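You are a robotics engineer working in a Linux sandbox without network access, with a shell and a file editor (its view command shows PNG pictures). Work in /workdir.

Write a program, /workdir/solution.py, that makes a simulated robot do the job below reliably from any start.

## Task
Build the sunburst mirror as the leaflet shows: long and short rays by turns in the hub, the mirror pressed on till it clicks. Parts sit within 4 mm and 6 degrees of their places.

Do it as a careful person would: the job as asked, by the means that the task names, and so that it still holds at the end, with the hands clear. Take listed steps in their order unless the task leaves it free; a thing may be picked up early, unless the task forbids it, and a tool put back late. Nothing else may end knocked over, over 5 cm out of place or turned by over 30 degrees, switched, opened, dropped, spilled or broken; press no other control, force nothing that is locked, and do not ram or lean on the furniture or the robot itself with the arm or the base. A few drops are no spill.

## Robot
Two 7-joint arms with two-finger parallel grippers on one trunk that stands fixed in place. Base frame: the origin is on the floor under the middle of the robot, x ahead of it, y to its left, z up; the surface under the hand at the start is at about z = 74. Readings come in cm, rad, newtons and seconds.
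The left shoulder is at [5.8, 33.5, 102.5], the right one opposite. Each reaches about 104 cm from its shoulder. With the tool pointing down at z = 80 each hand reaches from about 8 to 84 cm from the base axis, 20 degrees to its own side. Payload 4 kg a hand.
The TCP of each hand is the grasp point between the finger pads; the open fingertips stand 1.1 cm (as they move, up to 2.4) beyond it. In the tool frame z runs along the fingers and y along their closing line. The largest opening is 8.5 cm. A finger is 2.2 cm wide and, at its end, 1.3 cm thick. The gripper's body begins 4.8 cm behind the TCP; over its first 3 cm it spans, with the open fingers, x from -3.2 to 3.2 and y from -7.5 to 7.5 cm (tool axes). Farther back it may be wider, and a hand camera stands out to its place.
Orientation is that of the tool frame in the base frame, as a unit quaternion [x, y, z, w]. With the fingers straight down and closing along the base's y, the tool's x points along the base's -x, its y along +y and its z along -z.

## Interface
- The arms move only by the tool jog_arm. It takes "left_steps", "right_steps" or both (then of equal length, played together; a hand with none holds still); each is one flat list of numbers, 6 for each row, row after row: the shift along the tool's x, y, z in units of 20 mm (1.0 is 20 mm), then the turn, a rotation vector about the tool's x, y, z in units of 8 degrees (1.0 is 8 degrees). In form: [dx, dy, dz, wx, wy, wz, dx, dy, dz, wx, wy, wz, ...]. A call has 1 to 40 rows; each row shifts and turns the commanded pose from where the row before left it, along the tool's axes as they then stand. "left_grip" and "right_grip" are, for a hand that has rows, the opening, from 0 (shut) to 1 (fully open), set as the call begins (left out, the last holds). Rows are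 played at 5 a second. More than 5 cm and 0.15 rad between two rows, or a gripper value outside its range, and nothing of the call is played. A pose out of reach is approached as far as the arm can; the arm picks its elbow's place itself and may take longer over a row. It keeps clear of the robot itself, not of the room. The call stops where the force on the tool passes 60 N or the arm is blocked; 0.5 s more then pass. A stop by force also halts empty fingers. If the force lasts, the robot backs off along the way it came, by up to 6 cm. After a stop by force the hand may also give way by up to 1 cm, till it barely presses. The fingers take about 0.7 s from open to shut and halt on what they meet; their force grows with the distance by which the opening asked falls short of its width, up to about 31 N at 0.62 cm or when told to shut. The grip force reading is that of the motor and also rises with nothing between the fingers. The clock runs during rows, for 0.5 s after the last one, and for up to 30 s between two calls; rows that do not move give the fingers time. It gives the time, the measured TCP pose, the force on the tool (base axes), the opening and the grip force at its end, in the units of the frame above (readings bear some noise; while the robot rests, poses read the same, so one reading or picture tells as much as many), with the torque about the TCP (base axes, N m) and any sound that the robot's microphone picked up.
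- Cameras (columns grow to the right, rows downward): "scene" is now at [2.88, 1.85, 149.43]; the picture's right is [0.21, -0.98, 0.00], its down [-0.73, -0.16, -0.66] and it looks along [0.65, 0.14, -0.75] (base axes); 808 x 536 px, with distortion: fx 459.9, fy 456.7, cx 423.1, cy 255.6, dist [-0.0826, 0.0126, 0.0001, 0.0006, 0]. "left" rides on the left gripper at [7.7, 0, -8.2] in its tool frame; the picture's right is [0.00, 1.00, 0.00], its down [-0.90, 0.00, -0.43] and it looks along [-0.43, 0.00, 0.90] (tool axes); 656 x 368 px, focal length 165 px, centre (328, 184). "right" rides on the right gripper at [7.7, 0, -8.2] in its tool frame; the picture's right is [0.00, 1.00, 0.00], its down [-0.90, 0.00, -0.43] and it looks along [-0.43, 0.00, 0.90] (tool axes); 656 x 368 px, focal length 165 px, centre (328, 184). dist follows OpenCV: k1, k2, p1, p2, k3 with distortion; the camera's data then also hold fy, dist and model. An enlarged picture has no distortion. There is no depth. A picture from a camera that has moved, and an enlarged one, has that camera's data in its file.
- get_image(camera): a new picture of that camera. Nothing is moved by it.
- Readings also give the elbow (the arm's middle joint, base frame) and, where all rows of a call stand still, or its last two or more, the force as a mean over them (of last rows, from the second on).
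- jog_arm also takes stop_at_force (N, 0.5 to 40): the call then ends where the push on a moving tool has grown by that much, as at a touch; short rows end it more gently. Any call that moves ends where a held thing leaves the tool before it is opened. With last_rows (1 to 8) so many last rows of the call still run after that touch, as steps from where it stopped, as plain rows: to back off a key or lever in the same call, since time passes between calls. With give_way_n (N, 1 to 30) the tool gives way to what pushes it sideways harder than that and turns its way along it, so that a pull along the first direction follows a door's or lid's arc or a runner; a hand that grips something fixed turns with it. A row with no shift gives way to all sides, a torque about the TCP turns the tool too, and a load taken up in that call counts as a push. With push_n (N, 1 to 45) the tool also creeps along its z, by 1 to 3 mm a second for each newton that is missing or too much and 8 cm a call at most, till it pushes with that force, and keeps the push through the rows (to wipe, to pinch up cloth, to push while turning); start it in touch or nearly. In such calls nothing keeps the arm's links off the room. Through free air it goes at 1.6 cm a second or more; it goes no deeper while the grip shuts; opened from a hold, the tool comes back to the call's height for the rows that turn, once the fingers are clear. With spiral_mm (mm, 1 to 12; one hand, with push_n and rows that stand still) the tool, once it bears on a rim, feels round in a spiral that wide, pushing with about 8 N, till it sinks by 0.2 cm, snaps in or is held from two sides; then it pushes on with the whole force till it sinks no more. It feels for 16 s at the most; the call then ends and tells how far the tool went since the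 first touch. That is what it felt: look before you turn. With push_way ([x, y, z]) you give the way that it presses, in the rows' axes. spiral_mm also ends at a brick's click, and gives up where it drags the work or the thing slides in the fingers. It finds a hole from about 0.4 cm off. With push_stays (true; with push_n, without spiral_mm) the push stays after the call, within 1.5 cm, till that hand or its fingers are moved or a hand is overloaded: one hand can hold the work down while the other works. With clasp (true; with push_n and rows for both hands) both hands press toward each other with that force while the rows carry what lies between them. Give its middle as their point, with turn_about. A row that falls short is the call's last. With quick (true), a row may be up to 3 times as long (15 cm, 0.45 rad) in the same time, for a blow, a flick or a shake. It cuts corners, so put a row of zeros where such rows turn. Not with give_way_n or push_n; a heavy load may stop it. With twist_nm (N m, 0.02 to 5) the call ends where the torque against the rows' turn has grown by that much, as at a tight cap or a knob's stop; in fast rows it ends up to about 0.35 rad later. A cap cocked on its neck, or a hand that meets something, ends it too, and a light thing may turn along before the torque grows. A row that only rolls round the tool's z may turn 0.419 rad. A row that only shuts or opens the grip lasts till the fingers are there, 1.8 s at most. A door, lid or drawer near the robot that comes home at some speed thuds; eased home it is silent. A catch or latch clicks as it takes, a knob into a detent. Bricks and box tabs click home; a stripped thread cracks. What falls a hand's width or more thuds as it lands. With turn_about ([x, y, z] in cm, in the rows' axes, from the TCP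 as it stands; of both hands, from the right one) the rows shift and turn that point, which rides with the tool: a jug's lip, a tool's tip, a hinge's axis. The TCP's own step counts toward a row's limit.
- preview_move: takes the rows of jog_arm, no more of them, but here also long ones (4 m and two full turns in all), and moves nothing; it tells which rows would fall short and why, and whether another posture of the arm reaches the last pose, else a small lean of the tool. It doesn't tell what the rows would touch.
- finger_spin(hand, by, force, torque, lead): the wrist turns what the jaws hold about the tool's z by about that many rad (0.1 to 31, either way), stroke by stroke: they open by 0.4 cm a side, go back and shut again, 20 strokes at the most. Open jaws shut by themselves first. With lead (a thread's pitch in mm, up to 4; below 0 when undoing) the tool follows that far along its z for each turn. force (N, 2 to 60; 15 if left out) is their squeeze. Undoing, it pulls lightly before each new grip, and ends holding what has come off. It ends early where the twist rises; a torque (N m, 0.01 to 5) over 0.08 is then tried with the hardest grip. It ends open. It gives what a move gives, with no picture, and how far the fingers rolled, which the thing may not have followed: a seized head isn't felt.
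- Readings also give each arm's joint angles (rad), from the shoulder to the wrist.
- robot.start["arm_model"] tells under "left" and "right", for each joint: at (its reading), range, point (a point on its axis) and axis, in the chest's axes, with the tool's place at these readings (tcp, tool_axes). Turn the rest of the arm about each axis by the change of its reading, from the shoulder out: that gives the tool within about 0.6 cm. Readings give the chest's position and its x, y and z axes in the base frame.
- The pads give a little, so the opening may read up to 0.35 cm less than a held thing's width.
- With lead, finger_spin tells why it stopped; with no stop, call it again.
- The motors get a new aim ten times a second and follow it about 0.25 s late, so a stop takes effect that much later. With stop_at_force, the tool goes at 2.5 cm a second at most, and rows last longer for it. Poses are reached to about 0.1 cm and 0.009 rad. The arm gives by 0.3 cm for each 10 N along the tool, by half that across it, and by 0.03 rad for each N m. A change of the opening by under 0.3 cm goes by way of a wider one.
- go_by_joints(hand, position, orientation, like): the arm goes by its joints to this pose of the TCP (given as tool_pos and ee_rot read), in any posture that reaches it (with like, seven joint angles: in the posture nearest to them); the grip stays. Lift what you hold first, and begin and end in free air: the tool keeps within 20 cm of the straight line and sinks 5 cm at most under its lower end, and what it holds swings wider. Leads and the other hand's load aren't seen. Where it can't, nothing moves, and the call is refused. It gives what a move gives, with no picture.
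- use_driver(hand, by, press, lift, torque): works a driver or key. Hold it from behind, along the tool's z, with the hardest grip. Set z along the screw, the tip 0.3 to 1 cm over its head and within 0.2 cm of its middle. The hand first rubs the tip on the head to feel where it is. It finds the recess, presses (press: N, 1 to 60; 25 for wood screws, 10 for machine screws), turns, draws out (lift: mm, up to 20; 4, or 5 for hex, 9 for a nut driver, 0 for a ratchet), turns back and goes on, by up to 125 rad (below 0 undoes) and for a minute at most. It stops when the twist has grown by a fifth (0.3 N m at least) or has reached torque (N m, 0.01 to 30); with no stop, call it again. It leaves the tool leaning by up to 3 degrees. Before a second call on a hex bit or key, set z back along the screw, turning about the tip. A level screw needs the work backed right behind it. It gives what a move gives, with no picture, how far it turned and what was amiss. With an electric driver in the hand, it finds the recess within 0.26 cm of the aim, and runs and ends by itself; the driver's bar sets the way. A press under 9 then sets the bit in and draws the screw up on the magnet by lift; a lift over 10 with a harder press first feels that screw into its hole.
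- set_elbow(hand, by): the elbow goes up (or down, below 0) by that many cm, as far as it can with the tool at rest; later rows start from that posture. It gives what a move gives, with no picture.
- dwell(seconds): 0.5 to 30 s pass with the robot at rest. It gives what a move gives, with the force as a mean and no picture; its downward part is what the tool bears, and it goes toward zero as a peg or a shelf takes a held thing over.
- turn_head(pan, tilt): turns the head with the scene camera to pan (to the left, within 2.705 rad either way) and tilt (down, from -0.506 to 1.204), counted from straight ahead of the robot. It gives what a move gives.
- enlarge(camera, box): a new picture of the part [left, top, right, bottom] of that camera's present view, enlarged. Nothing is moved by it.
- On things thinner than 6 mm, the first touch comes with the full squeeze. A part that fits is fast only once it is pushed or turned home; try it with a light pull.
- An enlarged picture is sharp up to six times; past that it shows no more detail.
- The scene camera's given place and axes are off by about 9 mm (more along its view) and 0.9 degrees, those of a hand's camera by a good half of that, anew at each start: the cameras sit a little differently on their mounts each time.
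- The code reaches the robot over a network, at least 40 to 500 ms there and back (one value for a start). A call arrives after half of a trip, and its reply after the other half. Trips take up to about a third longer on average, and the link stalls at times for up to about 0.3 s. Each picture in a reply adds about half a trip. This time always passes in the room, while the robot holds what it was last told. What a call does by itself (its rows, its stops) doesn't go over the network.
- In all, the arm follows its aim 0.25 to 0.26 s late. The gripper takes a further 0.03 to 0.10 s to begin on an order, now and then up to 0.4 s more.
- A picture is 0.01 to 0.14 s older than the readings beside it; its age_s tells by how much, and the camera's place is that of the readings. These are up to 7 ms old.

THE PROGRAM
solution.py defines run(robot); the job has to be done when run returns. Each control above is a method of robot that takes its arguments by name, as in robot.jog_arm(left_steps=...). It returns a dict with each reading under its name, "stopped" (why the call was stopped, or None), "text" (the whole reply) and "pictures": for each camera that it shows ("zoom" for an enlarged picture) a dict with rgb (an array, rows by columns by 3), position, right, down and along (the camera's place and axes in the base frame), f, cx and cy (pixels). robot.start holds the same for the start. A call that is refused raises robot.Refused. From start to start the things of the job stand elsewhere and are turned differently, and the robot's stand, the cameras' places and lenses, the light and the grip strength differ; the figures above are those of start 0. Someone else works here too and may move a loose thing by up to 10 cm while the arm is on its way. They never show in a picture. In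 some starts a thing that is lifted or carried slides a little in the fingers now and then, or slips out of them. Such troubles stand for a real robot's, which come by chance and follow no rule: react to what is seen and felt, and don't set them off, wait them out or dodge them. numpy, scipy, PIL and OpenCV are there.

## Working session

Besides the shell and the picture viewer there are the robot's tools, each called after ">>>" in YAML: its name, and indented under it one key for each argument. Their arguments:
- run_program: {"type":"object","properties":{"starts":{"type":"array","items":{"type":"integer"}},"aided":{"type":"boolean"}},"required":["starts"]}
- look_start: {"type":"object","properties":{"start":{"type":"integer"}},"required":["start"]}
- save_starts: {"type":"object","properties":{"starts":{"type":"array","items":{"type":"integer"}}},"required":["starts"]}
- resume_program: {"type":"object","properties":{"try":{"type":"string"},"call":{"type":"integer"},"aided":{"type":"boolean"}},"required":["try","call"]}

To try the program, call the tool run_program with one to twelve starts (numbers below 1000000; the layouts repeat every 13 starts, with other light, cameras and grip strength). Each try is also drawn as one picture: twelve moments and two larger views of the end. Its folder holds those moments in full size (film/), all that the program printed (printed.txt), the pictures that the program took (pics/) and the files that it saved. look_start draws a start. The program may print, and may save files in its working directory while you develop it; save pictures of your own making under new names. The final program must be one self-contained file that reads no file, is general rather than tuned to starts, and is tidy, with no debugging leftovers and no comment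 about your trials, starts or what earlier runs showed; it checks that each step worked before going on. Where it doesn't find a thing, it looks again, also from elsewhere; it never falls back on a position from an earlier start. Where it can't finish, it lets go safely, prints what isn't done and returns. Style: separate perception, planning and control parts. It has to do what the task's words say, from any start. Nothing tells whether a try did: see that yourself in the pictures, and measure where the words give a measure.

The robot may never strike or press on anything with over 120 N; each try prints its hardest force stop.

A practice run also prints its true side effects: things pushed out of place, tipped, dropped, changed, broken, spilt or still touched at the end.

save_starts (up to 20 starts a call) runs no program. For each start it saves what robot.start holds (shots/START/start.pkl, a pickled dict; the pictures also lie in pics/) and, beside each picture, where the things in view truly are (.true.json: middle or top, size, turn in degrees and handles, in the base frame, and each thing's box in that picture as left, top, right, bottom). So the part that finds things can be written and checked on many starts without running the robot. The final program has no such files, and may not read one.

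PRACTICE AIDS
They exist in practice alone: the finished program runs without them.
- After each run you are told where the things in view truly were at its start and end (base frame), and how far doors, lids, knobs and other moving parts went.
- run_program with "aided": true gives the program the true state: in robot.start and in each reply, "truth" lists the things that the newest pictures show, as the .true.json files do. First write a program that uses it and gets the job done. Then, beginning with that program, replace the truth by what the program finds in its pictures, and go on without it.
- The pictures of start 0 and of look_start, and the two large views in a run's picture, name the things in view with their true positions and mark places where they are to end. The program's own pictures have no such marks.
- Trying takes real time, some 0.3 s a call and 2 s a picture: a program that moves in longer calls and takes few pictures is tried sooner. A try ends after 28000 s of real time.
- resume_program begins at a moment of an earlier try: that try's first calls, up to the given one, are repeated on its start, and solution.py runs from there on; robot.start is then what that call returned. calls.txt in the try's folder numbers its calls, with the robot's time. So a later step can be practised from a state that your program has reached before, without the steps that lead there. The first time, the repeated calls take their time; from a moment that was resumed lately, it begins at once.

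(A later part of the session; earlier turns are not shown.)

```bash
cd /workdir && ls && wc -l src/* dev/* && cat dev/build.sh && cat src/a_model.py
```

```text
dev
pics
runs
shots
solution.py
src
start0
   184 src/a_model.py
   421 src/b_perception.py
   508 src/c_planning.py
   184 src/d_control.py
   378 src/e_job.py
     3 dev/build.sh
    63 dev/hooks.py
    13 dev/lib.py
    11 dev/mont.py
    59 dev/probe10.py
    81 dev/probe7.py
    21 dev/probe8.py
    77 dev/probe9.py
    68 dev/probe_lib.py
   120 dev/shapefit.py
    12 dev/t_fine.py
    18 dev/t_held.py
    28 dev/t_layouts.py
     5 dev/t_path.py
    36 dev/t_plan.py
    21 dev/t_short.py
     7 dev/t_show.py
    12 dev/t_survey.py
     7 dev/t_survey2.py
    26 dev/util.py
  2363 total
#!/bin/sh
cd /workdir; cat src/[a-e]_*.py > solution.py; [ "$1" = final ] || cat dev/hooks.py >> solution.py
mkdir -p /tmp/chk && cp solution.py /tmp/chk/ && cd /tmp/chk && python3 -c "import solution" && wc -l solution.py
"""Builds the sunburst mirror: four long rays, four short rays, then the mirror.

The file has five parts: geometry and part models, perception, planning, control and the
job itself.  Lengths are in cm, angles in rad and poses are 4 x 4 matrices in the base frame.
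"""
import itertools
from contextlib import suppress
from dataclasses import dataclass

import cv2
import numpy as np
from scipy.optimize import least_squares
from scipy.spatial.transform import Rotation

# ======================================================================================
# Geometry and part models
# ======================================================================================

DEG = np.pi / 180
UP = np.array([0.0, 0.0, 1.0])

TABLE_Z = 74.0
BOARD_Z = 74.8
BOARD_HALF = np.array([15.0, 34.0])

SLOT_ANGLE = 45 * DEG
SEAT_RADIUS = 1.9       # from the hub's axis to the tail end of a seated ray
HUB_TOP = 1.5           # top of the hub's blocks, on which the mirror comes to rest
PEG_TOP = 2.2
TALLEST = 2.3           # nothing that lies on the board is higher


def make_pose(position=(0, 0, 0), turn=(0, 0, 0)):
    """Pose from a position and a rotation vector."""
    pose = np.eye(4)
    pose[:3, :3] = Rotation.from_rotvec(turn).as_matrix()
    pose[:3, 3] = position
    return pose


def level_pose(x, y, z, yaw):
    return make_pose((x, y, z), (0, 0, yaw))


def shifted(pose, offset):
    return make_pose(offset) @ pose


def inverse(pose):
    return np.linalg.inv(pose)


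def transform(pose, points):
    return np.asarray(points, float) @ pose[:3, :3].T + pose[:3, 3]


def turn_of(pose):
    return Rotation.from_matrix(pose[:3, :3]).as_rotvec()


def yaw_of(pose):
    return np.arctan2(pose[1, 0], pose[0, 0])


def tilt_of(pose):
    return np.arccos(np.clip(pose[2, 2], -1, 1))


def wrap(angle, period=2 * np.pi):
    return (angle + period / 2) % period - period / 2


def norm(vectors):
    return np.linalg.norm(vectors, axis=-1)


def circle(radius, corners, centre=(0, 0), phase=0.0):
    angles = phase + np.arange(corners) * 2 * np.pi / corners
    return np.asarray(centre) + radius * np.c_[np.cos(angles), np.sin(angles)]


def bar(x0, x1, half_width):
    return np.array([[x0, -half_width], [x1, -half_width], [x1, half_width], [x0, half_width]])


def at_height(polygon, z):
    return np.c_[polygon, np.full(len(polygon), z)]


def prism(polygon, bottom, top, chamfer):
    """Corners of an upright convex prism with a chamfered top; the polygon runs anticlockwise."""
    edges = np.roll(polygon, -1, 0) - polygon
    after = np.c_[edges[:, 1], -edges[:, 0]] / norm(edges)[:, None]
    before = np.roll(after, 1, 0)
    inner = polygon - chamfer * (after + before) / (1 + (after * before).sum(1))[:, None]
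    return np.vstack([at_height(polygon, bottom), at_height(polygon, top - chamfer),
                      at_height(inner, top)])


def stone(centre, z, radius=0.185, table=0.1, height=0.13, corners=10):
    return np.vstack([at_height(circle(radius, corners, centre), z),
                      at_height(circle(table, corners, centre), z + height)])


@dataclass(frozen=True, eq=False)
class Shape:
    """A part as convex pieces; its underside is at z = 0."""
    name: str
    solids: list        # pieces that make up its silhouette
    marks: list         # pieces seen against the part itself
    stones: list        # small marks that show only in close views
    middle: np.ndarray
    discs: np.ndarray   # footprint, as rows of x, radius and height
    radius: float       # half of its greatest extent


def hub_shape():
    half_block = np.array([[2.77, 0.46], [4.77, 0.46], [4.43, 1.835], [2.77, 1.147]])
    solids = [prism(circle(1.947, 8, phase=SLOT_ANGLE / 2), 0.38, HUB_TOP, 0.12)]
    stones = []
    for slot in range(8):
        turn = level_pose(0, 0, 0, slot * SLOT_ANGLE)
        for side in (1, -1):
            block = prism((half_block * [1, side])[::side], 0.38, HUB_TOP, 0.12)
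            solids.append(transform(turn, block))
            stones += [transform(turn, stone((x, side * y), HUB_TOP, 0.175))
                       for x, y in ((3.468, 0.962), (4.147, 1.147))]
    peg = prism(circle(0.46, 16), HUB_TOP, PEG_TOP, 0.15)
    return Shape("hub", solids, [peg], stones, np.array([0, 0, 1.0]),
                 np.array([[0, 4.8, 1.65], [0, 0.5, PEG_TOP]]), 4.8)


def ray_shape(name, length, head_radius, stone_rows):
    """A ray runs along x: foot, neck, body and the round head with its gem."""
    head = length - head_radius
    solids = [prism(bar(-0.02, 0.82, 0.66), 0.4, 1.4, 0.05),
              prism(bar(0.7, 3.1, 0.42), 0.4, 1.4, 0.05),
              prism(bar(3.0, head, 0.7), 0, 1.4, 0.12),
              prism(circle(head_radius + 0.01, 28, (head, 0)), 0, 1.5, 0.15)]
    gem = stone((head, 0), 1.5, 0.745 * head_radius, 0.455 * head_radius, 0.44, 8)
    stones = [stone((3.4 + 0.52 * row, y), 1.4) for row in range(stone_rows) for y in (-0.275, 0.275)]
    discs = [[x, 0.75, 1.55] for x in np.arange(0.5, head - 1, 0.7)] + [[head, head_radius, 2.0]]
    tops = [at_height(bar(0.01, 0.79, 0.63), 1.4), at_height(bar(3.08, head - head_radius, 0.62), 1.4)]
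    return Shape(name, solids, [gem], tops + stones, np.array([length / 2, 0, 0.7]), np.array(discs),
                 length / 2)


def mirror_shape():
    glass = at_height(circle(2.6, 40), 1.6)
    return Shape("mirror", [prism(circle(2.9, 40), 0, 1.6, 0.15)], [glass], [],
                 np.array([0, 0, 0.8]), np.array([[0, 2.95, 1.6]]), 2.9)


HUB = hub_shape()
LONG = ray_shape("long ray", 11.4, 1.3, 11)
SHORT = ray_shape("short ray", 8.0, 1.1, 5)
MIRROR = mirror_shape()
RAYS = (LONG, SHORT)
KIT = {HUB: 1, LONG: 4, SHORT: 4, MIRROR: 1}


@dataclass(eq=False)
class Part:
    shape: Shape
    pose: np.ndarray
    score: float = 0.0      # share of the model's outline that the pictures bear out

    @property
    def middle(self):
        return transform(self.pose, self.shape.middle)

    @property
    def head(self):
        """Middle of a ray's head; for a round part, its middle."""
        return transform(self.pose, [self.shape.discs[-1, 0], 0, self.shape.middle[2]])

    def pieces(self):
        return [transform(self.pose, piece) for piece in self.shape.solids + self.shape.marks]

    def footprint(self):
        """Rows of x, y, top and radius of upright cylinders that cover the part."""
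        x, radius, height = self.shape.discs.T
        centres = transform(self.pose, np.c_[x, 0 * x, height / 2])
        return np.c_[centres[:, :2], centres[:, 2] + height / 2, radius]
```

```bash
cd /workdir && cat src/b_perception.py
```

```text
# ======================================================================================
# Perception
# ======================================================================================

def spread(along, across, height, roll, pitch, yaw):
    """How far a part may be from its expected pose, in its own axes (cm and degrees)."""
    return np.array([along, across, height, roll * DEG, pitch * DEG, yaw * DEG])


FLAT = spread(3, 3, 1e-4, 1e-3, 1e-3, 30)
LYING = spread(3, 3, 0.4, 3, 5, 30)
SQUARED = spread(0.3, 0.3, 0.03, 1, 0.7, 3)
SLID = spread(0.5, 0.1, 0.2, 1, 4, 1.5)
HAND_MOUNT = spread(0.5, 0.5, 1, 0.6, 0.6, 0.6)
SCENE_MOUNT = spread(1, 1, 2, 1, 1, 1)
GOOD_SCORE = 0.55


def camera_pose(picture):
    """The camera's pose as the robot gives it."""
    pose = np.eye(4)
    axes = np.c_[picture["right"], picture["down"], picture["along"]]
    pose[:3, :3] = Rotation.from_matrix(axes).as_matrix()
    pose[:3, 3] = picture["position"]
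    return pose


class View:
    """An undistorted picture with its camera; `mount` corrects the camera's given pose."""

    def __init__(self, picture, mount):
        self.given = camera_pose(picture)
        self.mount = mount
        self.tool = None        # for a hand's camera, the pose of the hand
        self.hidden = []        # convex pieces that block the view
        self.focal = picture["f"]
        self.centre = np.array([picture["cx"], picture["cy"]])
        smooth = cv2.GaussianBlur(picture["rgb"].astype(np.float32), (0, 0), 0.6)
        red, green, blue = np.moveaxis(np.log(smooth + 12), 2, 0)
        # Warmth, greenness and brightness: ratios, so that they hardly depend on the light.
        self.colour = np.dstack([red - blue, green - (red + blue) / 2, 0.15 * (red + green + blue)])
        self.size = np.array(self.colour.shape[1::-1])

    @property
    def mount(self):
        return inverse(self.given) @ self.pose

    @mount.setter
    def mount(self, mount):
        self.pose = self.given @ mount

    def local(self, points):
        return (np.asarray(points) - self.pose[:3, 3]) @ self.pose[:3, :3]

    def project(self, points):
        local = self.local(points)
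        return self.centre + self.focal * local[..., :2] / np.maximum(local[..., 2:], 0.5)

    def scale(self, point):
        """Pixels for each cm at that point."""
        return self.focal / max(self.local(point)[2], 1.0)

    def along_sight(self, point, z):
        """The point at height z that lies on the same line of sight."""
        eye = self.pose[:3, 3]
        return eye + (point - eye) * (z - eye[2]) / (point[2] - eye[2])

    def contains(self, pixels, margin=4):
        return ((pixels > margin) & (pixels < self.size - margin)).all(-1)

    def sample(self, pixels):
        pixels = (pixels - 0.5).astype(np.float32)
        return cv2.remap(self.colour, pixels[..., 0], pixels[..., 1], cv2.INTER_LINEAR,
                         borderMode=cv2.BORDER_REPLICATE)

    def cover(self, pieces):
        """Mask of the pixels that these convex pieces fill."""
        mask = np.zeros(self.size[::-1], np.uint8)
        for piece in pieces:
            hull = cv2.convexHull(self.project(piece).astype(np.float32))
            cv2.fillConvexPoly(mask, np.round((hull - 0.5) * 16).astype(np.int32), 1, shift=4)
        return mask


class TopMap:
    """A view redrawn as seen from straight above, true for things at height z."""
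    STEP = 0.125

    def __init__(self, view, area, z):
        (x0, y0), (x1, y1) = area
        x, y = np.meshgrid(np.arange(x0, x1, self.STEP), np.arange(y0, y1, self.STEP))
        self.origin, self.z = np.array([x0, y0]), z
        pixels = view.project(np.dstack([x, y, np.full_like(x, z)]))
        colour = view.sample(pixels) * view.contains(pixels, 0)[..., None]
        warmth, green = colour[..., 0], colour[..., 1]
        self.gold = (np.clip((warmth - 0.45) / 0.3, 0, 1) * (green > 0)).astype(np.float32)
        self.felt = (warmth < -0.15) & (np.abs(green) < 0.2)
        self.gems = {LONG: (green > 0.17) & (warmth < -0.2), SHORT: green < -0.25}

    def point(self, cell):
        return np.r_[self.origin + np.asarray(cell) * self.STEP, self.z]

    def blobs(self, mask, least, most):
        """Middles of the patches of a mask whose area lies between least and most."""
        mask = cv2.morphologyEx(mask.astype(np.uint8), cv2.MORPH_CLOSE, np.ones((5, 5), np.uint8))
        found = []
        for contour in cv2.findContours(mask, cv2.RETR_EXTERNAL, cv2.CHAIN_APPROX_NONE)[0]:
            moments = cv2.moments(cv2.convexHull(contour))
            if least < moments["m00"] * self.STEP ** 2 < most:
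                found.append(self.point(np.array([moments["m10"], moments["m01"]]) / moments["m00"]))
        return found

    def gold_rings(self, bands, count):
        """The best places for a pattern of rings, given as (inner, outer, weight of gold)."""
        reach = int(max(band[1] for band in bands) / self.STEP)
        radius = np.hypot(*np.mgrid[-reach:reach + 1, -reach:reach + 1]) * self.STEP
        kernel = np.zeros(radius.shape, np.float32)
        for inner, outer, weight in bands:
            ring = (radius >= inner) & (radius < outer)
            kernel[ring] = weight / ring.sum()
        response = cv2.filter2D(self.gold, -1, kernel, borderType=cv2.BORDER_CONSTANT)
        found = []
        for _ in range(count):
            _, best, _, cell = cv2.minMaxLoc(response)
            if best > 0.15:
                found.append(self.point(cell))
                cv2.circle(response, cell, int(1.2 / self.STEP), 0, -1)
        return found


def outline(part, view, blocked=None, fine=True):
    """Points on the part's visible outline, with their pixels and outward normals."""
    shape = part.shape
    close = fine and view.scale(part.middle) > 17
    pieces = [transform(part.pose, piece)
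              for piece in shape.solids + shape.marks + (shape.stones if close else [])]
    points, normals, is_solid = [], [], []
    for index, corners in enumerate(pieces):
        pixels = view.project(corners)
        start = cv2.convexHull(pixels.astype(np.float32), returnPoints=False)[:, 0]
        end = np.roll(start, -1)
        edges = pixels[end] - pixels[start]
        lengths = norm(edges) + 1e-9
        run = np.r_[0, np.cumsum(lengths)]
        count = int(np.clip(run[-1] / 3, 6, 160))
        where = (np.arange(count) + 0.5) * run[-1] / count
        edge = np.searchsorted(run, where) - 1
        share = ((where - run[edge]) / lengths[edge])[:, None]
        points.append(corners[start[edge]] * (1 - share) + corners[end[edge]] * share)
        normals.append(np.c_[edges[edge, 1], -edges[edge, 0]] / lengths[edge, None])
        is_solid.append(np.full(count, index < len(shape.solids)))
    points, normals, is_solid = np.vstack(points), np.vstack(normals), np.concatenate(is_solid)
    pixels = view.project(points)
    keep = view.contains(pixels)
    column, row = np.clip(pixels + 2 * normals, 0, view.size - 1).astype(int).T
    keep &= ~is_solid | (view.cover(pieces[:len(shape.solids) + len(shape.marks)])[row, column] == 0)
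    if blocked is not None:
        keep &= blocked[row, column] == 0
    return points[keep], pixels[keep], normals[keep]


def find_edges(view, pixels, normals, reach):
    """Offset and strength of the best colour edge within `reach` pixels along each normal."""
    steps = np.arange(-np.ceil(2 * reach) - 3, np.ceil(2 * reach) + 4) / 2
    line = pixels[:, None] + normals[:, None] * steps[:, None]
    aside = (normals[:, ::-1] * [1, -1])[:, None]
    profile = (view.sample(line + aside) + view.sample(line - aside)) / 2
    strength, steps = norm(profile[:, 4:] - profile[:, :-4]), steps[2:-2]
    best = np.argmax((strength * np.exp(-0.5 * (steps / reach) ** 2))[:, 1:-1], 1) + 1
    before, peak, after = (strength[np.arange(len(best)), best + k] for k in (-1, 0, 1))
    bend = np.minimum(before - 2 * peak + after, -1e-6)
    return steps[best] + 0.5 * np.clip((before - after) / (2 * bend), -1, 1), peak


def agreement(part, view, blocked=None, slack=0.05, fine=True):
    """Share of the part's outline at which the picture has an edge, within `slack` cm."""
    _, pixels, normals = outline(part, view, blocked, fine)
    if len(pixels) < 25:
        return 0.0
    slack = max(slack * view.scale(part.middle), 0.9)
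    offset, strength = find_edges(view, pixels, normals, 2.5 * slack)
    return float(np.mean(np.clip((strength - 0.04) / 0.12, 0, 1) / (1 + (offset / slack / 1.5) ** 4)))


def blocked_pixels(view, others):
    pieces = view.hidden + [piece for other in others for piece in other.pieces()]
    return cv2.dilate(view.cover(pieces), np.ones((3, 3), np.uint8)) if pieces else None


def fit(guess, views, sigma, reach=0.5, others=(), mount_sigma=None):
    """Moves a part's model till its outline lies on the edges in the views.

    `sigma` ties the pose to the guess and `reach` is the first search distance.  With
    `mount_sigma` the mount that the views share is corrected along with the pose.
    """
    shape, pivot = guess.shape, make_pose(guess.shape.middle)
    part, change = Part(shape, guess.pose), np.zeros(12)
    prior = 1 / np.r_[sigma, np.full(6, 1e-6) if mount_sigma is None else mount_sigma] ** 2
    first_mount = views[0].mount
    blocked = [blocked_pixels(view, others) for view in views]
    rounds = max(int(np.log(reach / 0.07) / np.log(1.45)), 0) + 3
    for distance in reach / 1.45 ** np.arange(rounds):
        matrix, vector = np.diag(prior), -prior * change
        for view, mask in zip(views, blocked):
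            points, pixels, normals = outline(part, view, mask, fine=distance < 0.2)
            if len(points) < 10:
                continue
            scale = view.scale(part.middle)
            search = max(max(distance, 0.08) * scale, 1.8)
            offset, strength = find_edges(view, pixels, normals, search)
            local = view.local(points)
            slope = np.c_[normals, -(normals * local[:, :2]).sum(1) / local[:, 2]] * view.focal / local[:, 2:]
            pull = slope @ view.pose[:3, :3].T @ part.pose[:3, :3]
            lever = transform(inverse(part.pose), points) - shape.middle
            jacobian = np.c_[pull, np.cross(lever, pull), -slope, -np.cross(local, slope)]
            weight = np.minimum(strength / 0.25, 1) / (1 + (2 * offset / search) ** 2) / search ** 2
            matrix += jacobian.T @ (jacobian * weight[:, None])
            vector += jacobian.T @ (weight * offset)
        step = np.linalg.solve(matrix, vector)
        change += step
        part.pose = guess.pose @ pivot @ make_pose(change[:3], change[3:6]) @ inverse(pivot)
        if mount_sigma is not None:
            for view in views:
                view.mount = first_mount @ make_pose(change[6:9], change[9:])
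    part.score = min(agreement(part, view, mask) for view, mask in zip(views, blocked))
    return part


def best_of(parts):
    return max(parts, key=lambda part: part.score)


def in_full_view(part, view):
    """Whether the view shows the whole part, large enough and from above."""
    pixels = view.project(transform(part.pose, np.vstack(part.shape.solids)))
    sight = view.pose[:3, 3] - part.middle
    if not view.contains(pixels).all() or sight[2] < 0.45 * norm(sight) or view.scale(part.middle) < 6:
        return False
    column, row = pixels.astype(int).T
    return view.cover(view.hidden)[row, column].mean() < 0.2


def in_front_of(part, parts):
    """Those of the parts that may hide some of this one."""
    return [other for other in parts if other is not part and other.middle[2] > part.middle[2] - 0.6
            and norm(other.middle - part.middle) < other.shape.radius + part.shape.radius + 3]


def locate(guess, views, ground, others=(), reach=0.5):
    """A part's pose near a guess: flat on what bears it, unless the views say otherwise."""
    shape = guess.shape
    free = fit(guess, views, LYING, reach, others)
    floors = [float(ground(free.middle))] + [BOARD_Z + HUB_TOP] * (shape is MIRROR)
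    flat = []
    for z, start in itertools.product(floors, (guess, free)):
        middle = views[0].along_sight(start.middle, z + shape.middle[2])
        pose = level_pose(*middle, yaw_of(start.pose)) @ make_pose(-shape.middle)
        flat.append(fit(Part(shape, pose), views, FLAT, reach if start is guess else 0.2, others))
    return best_of(flat) if best_of(flat).score > free.score - 0.06 else free


def ray_by_head(shape, head, yaw, rise=0.0):
    """A ray with the top of its head at that point and its tail raised by `rise`."""
    pose = make_pose(head, (0, 0, yaw)) @ make_pose(turn=(0, rise, 0))
    return Part(shape, pose @ make_pose((-shape.discs[-1, 0], 0, -1.7)))


def find_rays(view, top, shape, known):
    """Rays of one kind that show their gem: on the board, on the table or across an edge."""
    found = []
    for gem in top.blobs(top.gems[shape], 0.7, 6.0):
        if any(norm(view.along_sight(gem, part.head[2] + 1) - part.head) < 1.8 for part in known
               if part.shape is shape):
            continue
        head = view.along_sight(gem, BOARD_Z + 1.7)
        yaws = np.arange(0, 360, 6) * DEG
        scores = [agreement(ray_by_head(shape, head, yaw), view, slack=0.2, fine=False) for yaw in yaws]
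        peaks = [k for k in np.argsort(scores)[::-1]
                 if scores[k] >= max(scores[k - 1], scores[(k + 1) % len(yaws)])][:3]
        ray = best_of(fit(ray_by_head(shape, head, yaws[k]), [view], LYING) for k in peaks)
        slope = 0.8 / shape.radius
        tail = transform(ray.pose, [0.4, 0, 1.4])
        for z, rise in ((TABLE_Z, 0), (TABLE_Z + 0.2, 1.2 * slope), (BOARD_Z + 0.4, -slope),
                        (BOARD_Z, 1.6 * slope), (BOARD_Z + 1.5, -slope)):
            head = view.along_sight(gem, z + 1.7)
            x, y, _ = head - view.along_sight(tail, z + 1.4 + np.sin(rise) * shape.discs[-1, 0])
            ray = best_of([ray, fit(ray_by_head(shape, head, np.arctan2(y, x), rise), [view], LYING)])
        found.append(ray)
    return found


def find_hub(view, top, known):
    found = []
    for point in top.gold_rings([(3.0, 4.6, 1.0), (5.8, 6.8, -0.7)], 2):
        guesses = [Part(HUB, level_pose(*point[:2], BOARD_Z, yaw)) for yaw in np.arange(0, 45, 7.5) * DEG]
        found.append(best_of(fit(guess, [view], spread(3, 3, 0.4, 1.5, 1.5, 30), 0.7, in_front_of(guess, known))
                             for guess in guesses))
    return found


def find_mirror(view, top):
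    found = []
    for point in top.gold_rings([(2.55, 2.95, 1.0), (0, 2.2, -1.0), (3.9, 4.6, -0.2)], 4):
        guesses = [Part(MIRROR, level_pose(*view.along_sight(point, z + 1.6)[:2], z, 0))
                   for z in (BOARD_Z, BOARD_Z + HUB_TOP)]
        found.append(best_of(fit(guess, [view], spread(3, 3, 0.4, 5, 5, 0.1), 0.7) for guess in guesses))
    return found


def find_parts(view, area, shapes, known=()):
    """The parts of these kinds that a view shows in an area ((x0, y0), (x1, y1)), known ones aside."""
    top = TopMap(view, area, BOARD_Z + HUB_TOP)
    parts = list(known)
    for shape in (LONG, SHORT, MIRROR, HUB):
        if shape not in shapes:
            continue
        found = (find_rays(view, top, shape, parts) if shape in RAYS else
                 find_mirror(view, top) if shape is MIRROR else find_hub(view, top, parts))
        for part in sorted(found, key=lambda part: -part.score):
            if (part.score > GOOD_SCORE and in_full_view(part, view)
                    and all(norm(part.head - other.head) > 1.7 for other in parts if other.shape is shape)):
                parts.append(part)
    return parts[len(known):]


def review(parts, views, area, ground, held=None, slack=0.0):
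    """Brings a list of parts up to date: a pose is kept while the views agree within `slack`."""
    for part in list(parts):
        showing = [view for view in views if in_full_view(part, view)]
        if part is held or not showing:
            continue
        again = locate(part, showing, ground, in_front_of(part, parts))
        part.score = again.score
        if again.score < GOOD_SCORE:
            parts.remove(part)
        elif max(norm(again.middle - part.middle), norm(again.head - part.head)) > slack:
            part.pose = again.pose
    for view in views:
        shapes = [shape for shape in KIT if shape in RAYS or all(part.shape is not shape for part in parts)]
        for part in find_parts(view, area, shapes, parts):
            if part.shape in RAYS or all(other.shape is not part.shape for other in parts):
                parts.append(locate(part, [view], ground, in_front_of(part, parts), 0.25))


def find_board(view, area):
    """Pose of the felt board, with x along its short side, or None."""
    top = TopMap(view, area, BOARD_Z)
    felt = cv2.morphologyEx(top.felt.astype(np.uint8), cv2.MORPH_OPEN, np.ones((9, 9), np.uint8))
    contours = cv2.findContours(felt, cv2.RETR_EXTERNAL, cv2.CHAIN_APPROX_SIMPLE)[0]
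    if not contours:
        return None
    cell, size, angle = cv2.minAreaRect(max(contours, key=cv2.contourArea))
    if np.abs(np.sort(size) * top.STEP / 2 / BOARD_HALF - 1).max() > 0.2:
        return None
    return level_pose(*top.point(cell), wrap(angle * DEG + (size[0] > size[1]) * np.pi / 2, np.pi))


def follow_held(expected, view):
    """A held part's pose in a view from the same hand, also where it has slid in the fingers."""
    steady = fit(expected, [view], FLAT * [0.07, 0.03, 1, 1, 1, 0.03], 0.12)
    if steady.score > expected.score - 0.06:
        return steady
    # The pads leave it free only in their own plane.
    pivot = view.tool @ make_pose((0, 0, 1.5))
    slides = [pivot @ make_pose((x, 0, z), (0, turn * DEG, 0)) @ inverse(pivot) @ expected.pose
              for x, z, turn in itertools.product(np.arange(-1, 1.1, 0.25), (-0.3, 0, 0.3, 0.6),
                                                  (-24, -16, -8, 0, 8, 16, 24))]
    blocked = blocked_pixels(view, [])
    slides.sort(key=lambda pose: -agreement(Part(expected.shape, pose), view, blocked, 0.12))
    slid = best_of(fit(Part(expected.shape, pose), [view], SLID, 0.2) for pose in slides[:8])
    return slid if slid.score > steady.score + 0.08 else steady


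def best_mount(errors, sigma):
    """The camera mount that makes `errors(mount)`, in cm, least."""
    def residuals(change):
        return np.r_[np.ravel(errors(make_pose(change[:3], change[3:]))) / 0.1, change / sigma]

    change = least_squares(residuals, np.zeros(6), loss="soft_l1", x_scale=sigma).x
    return make_pose(change[:3], change[3:])


def calibrate_hand(views, sightings):
    """Corrects the mount in views of one flat-lying part; returns that part."""
    seen = [view.local(part.middle) for view, part in zip(views, sightings)]

    def places(mount):
        return np.array([transform(view.given @ mount, point) for view, point in zip(views, seen)])

    shape = sightings[0].shape
    height = BOARD_Z + shape.middle[2]
    mount = best_mount(lambda mount: places(mount) - [*places(mount).mean(0)[:2], height], HAND_MOUNT)
    for view in views:
        view.mount = mount
    pose = level_pose(*places(mount).mean(0)[:2], height, yaw_of(sightings[0].pose))
    part = Part(shape, pose @ make_pose(-shape.middle))
    for reach in (0.6, 0.2):
        part = fit(part, views, FLAT, reach, mount_sigma=HAND_MOUNT)
    return part


def calibrate_scene(view, sightings, parts):
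    """The scene camera's mount, from its sightings of parts that the hands have measured."""
    def partner(part, offset):
        return min((seen for seen in sightings if seen.shape is part.shape), default=None,
                   key=lambda seen: norm(seen.head - offset - part.head))

    def pairs_for(offset):
        pairs = [(partner(part, offset), part) for part in parts]
        return [(seen, part) for seen, part in pairs if seen and norm((seen.head - offset - part.head)[:2]) < 2.5]

    offsets = [seen.head - part.head for seen in sightings for part in parts if seen.shape is part.shape]
    pairs = max((pairs_for(offset) for offset in offsets if norm(offset) < 9), key=len, default=[])
    if len(pairs) < 2:
        return None
    sights = view.local([seen.head for seen, _ in pairs])
    sights /= norm(sights)[:, None]
    heads = [part.head for _, part in pairs]
    return best_mount(lambda mount: np.cross(sights, transform(inverse(view.given @ mount), heads)), SCENE_MOUNT)
```

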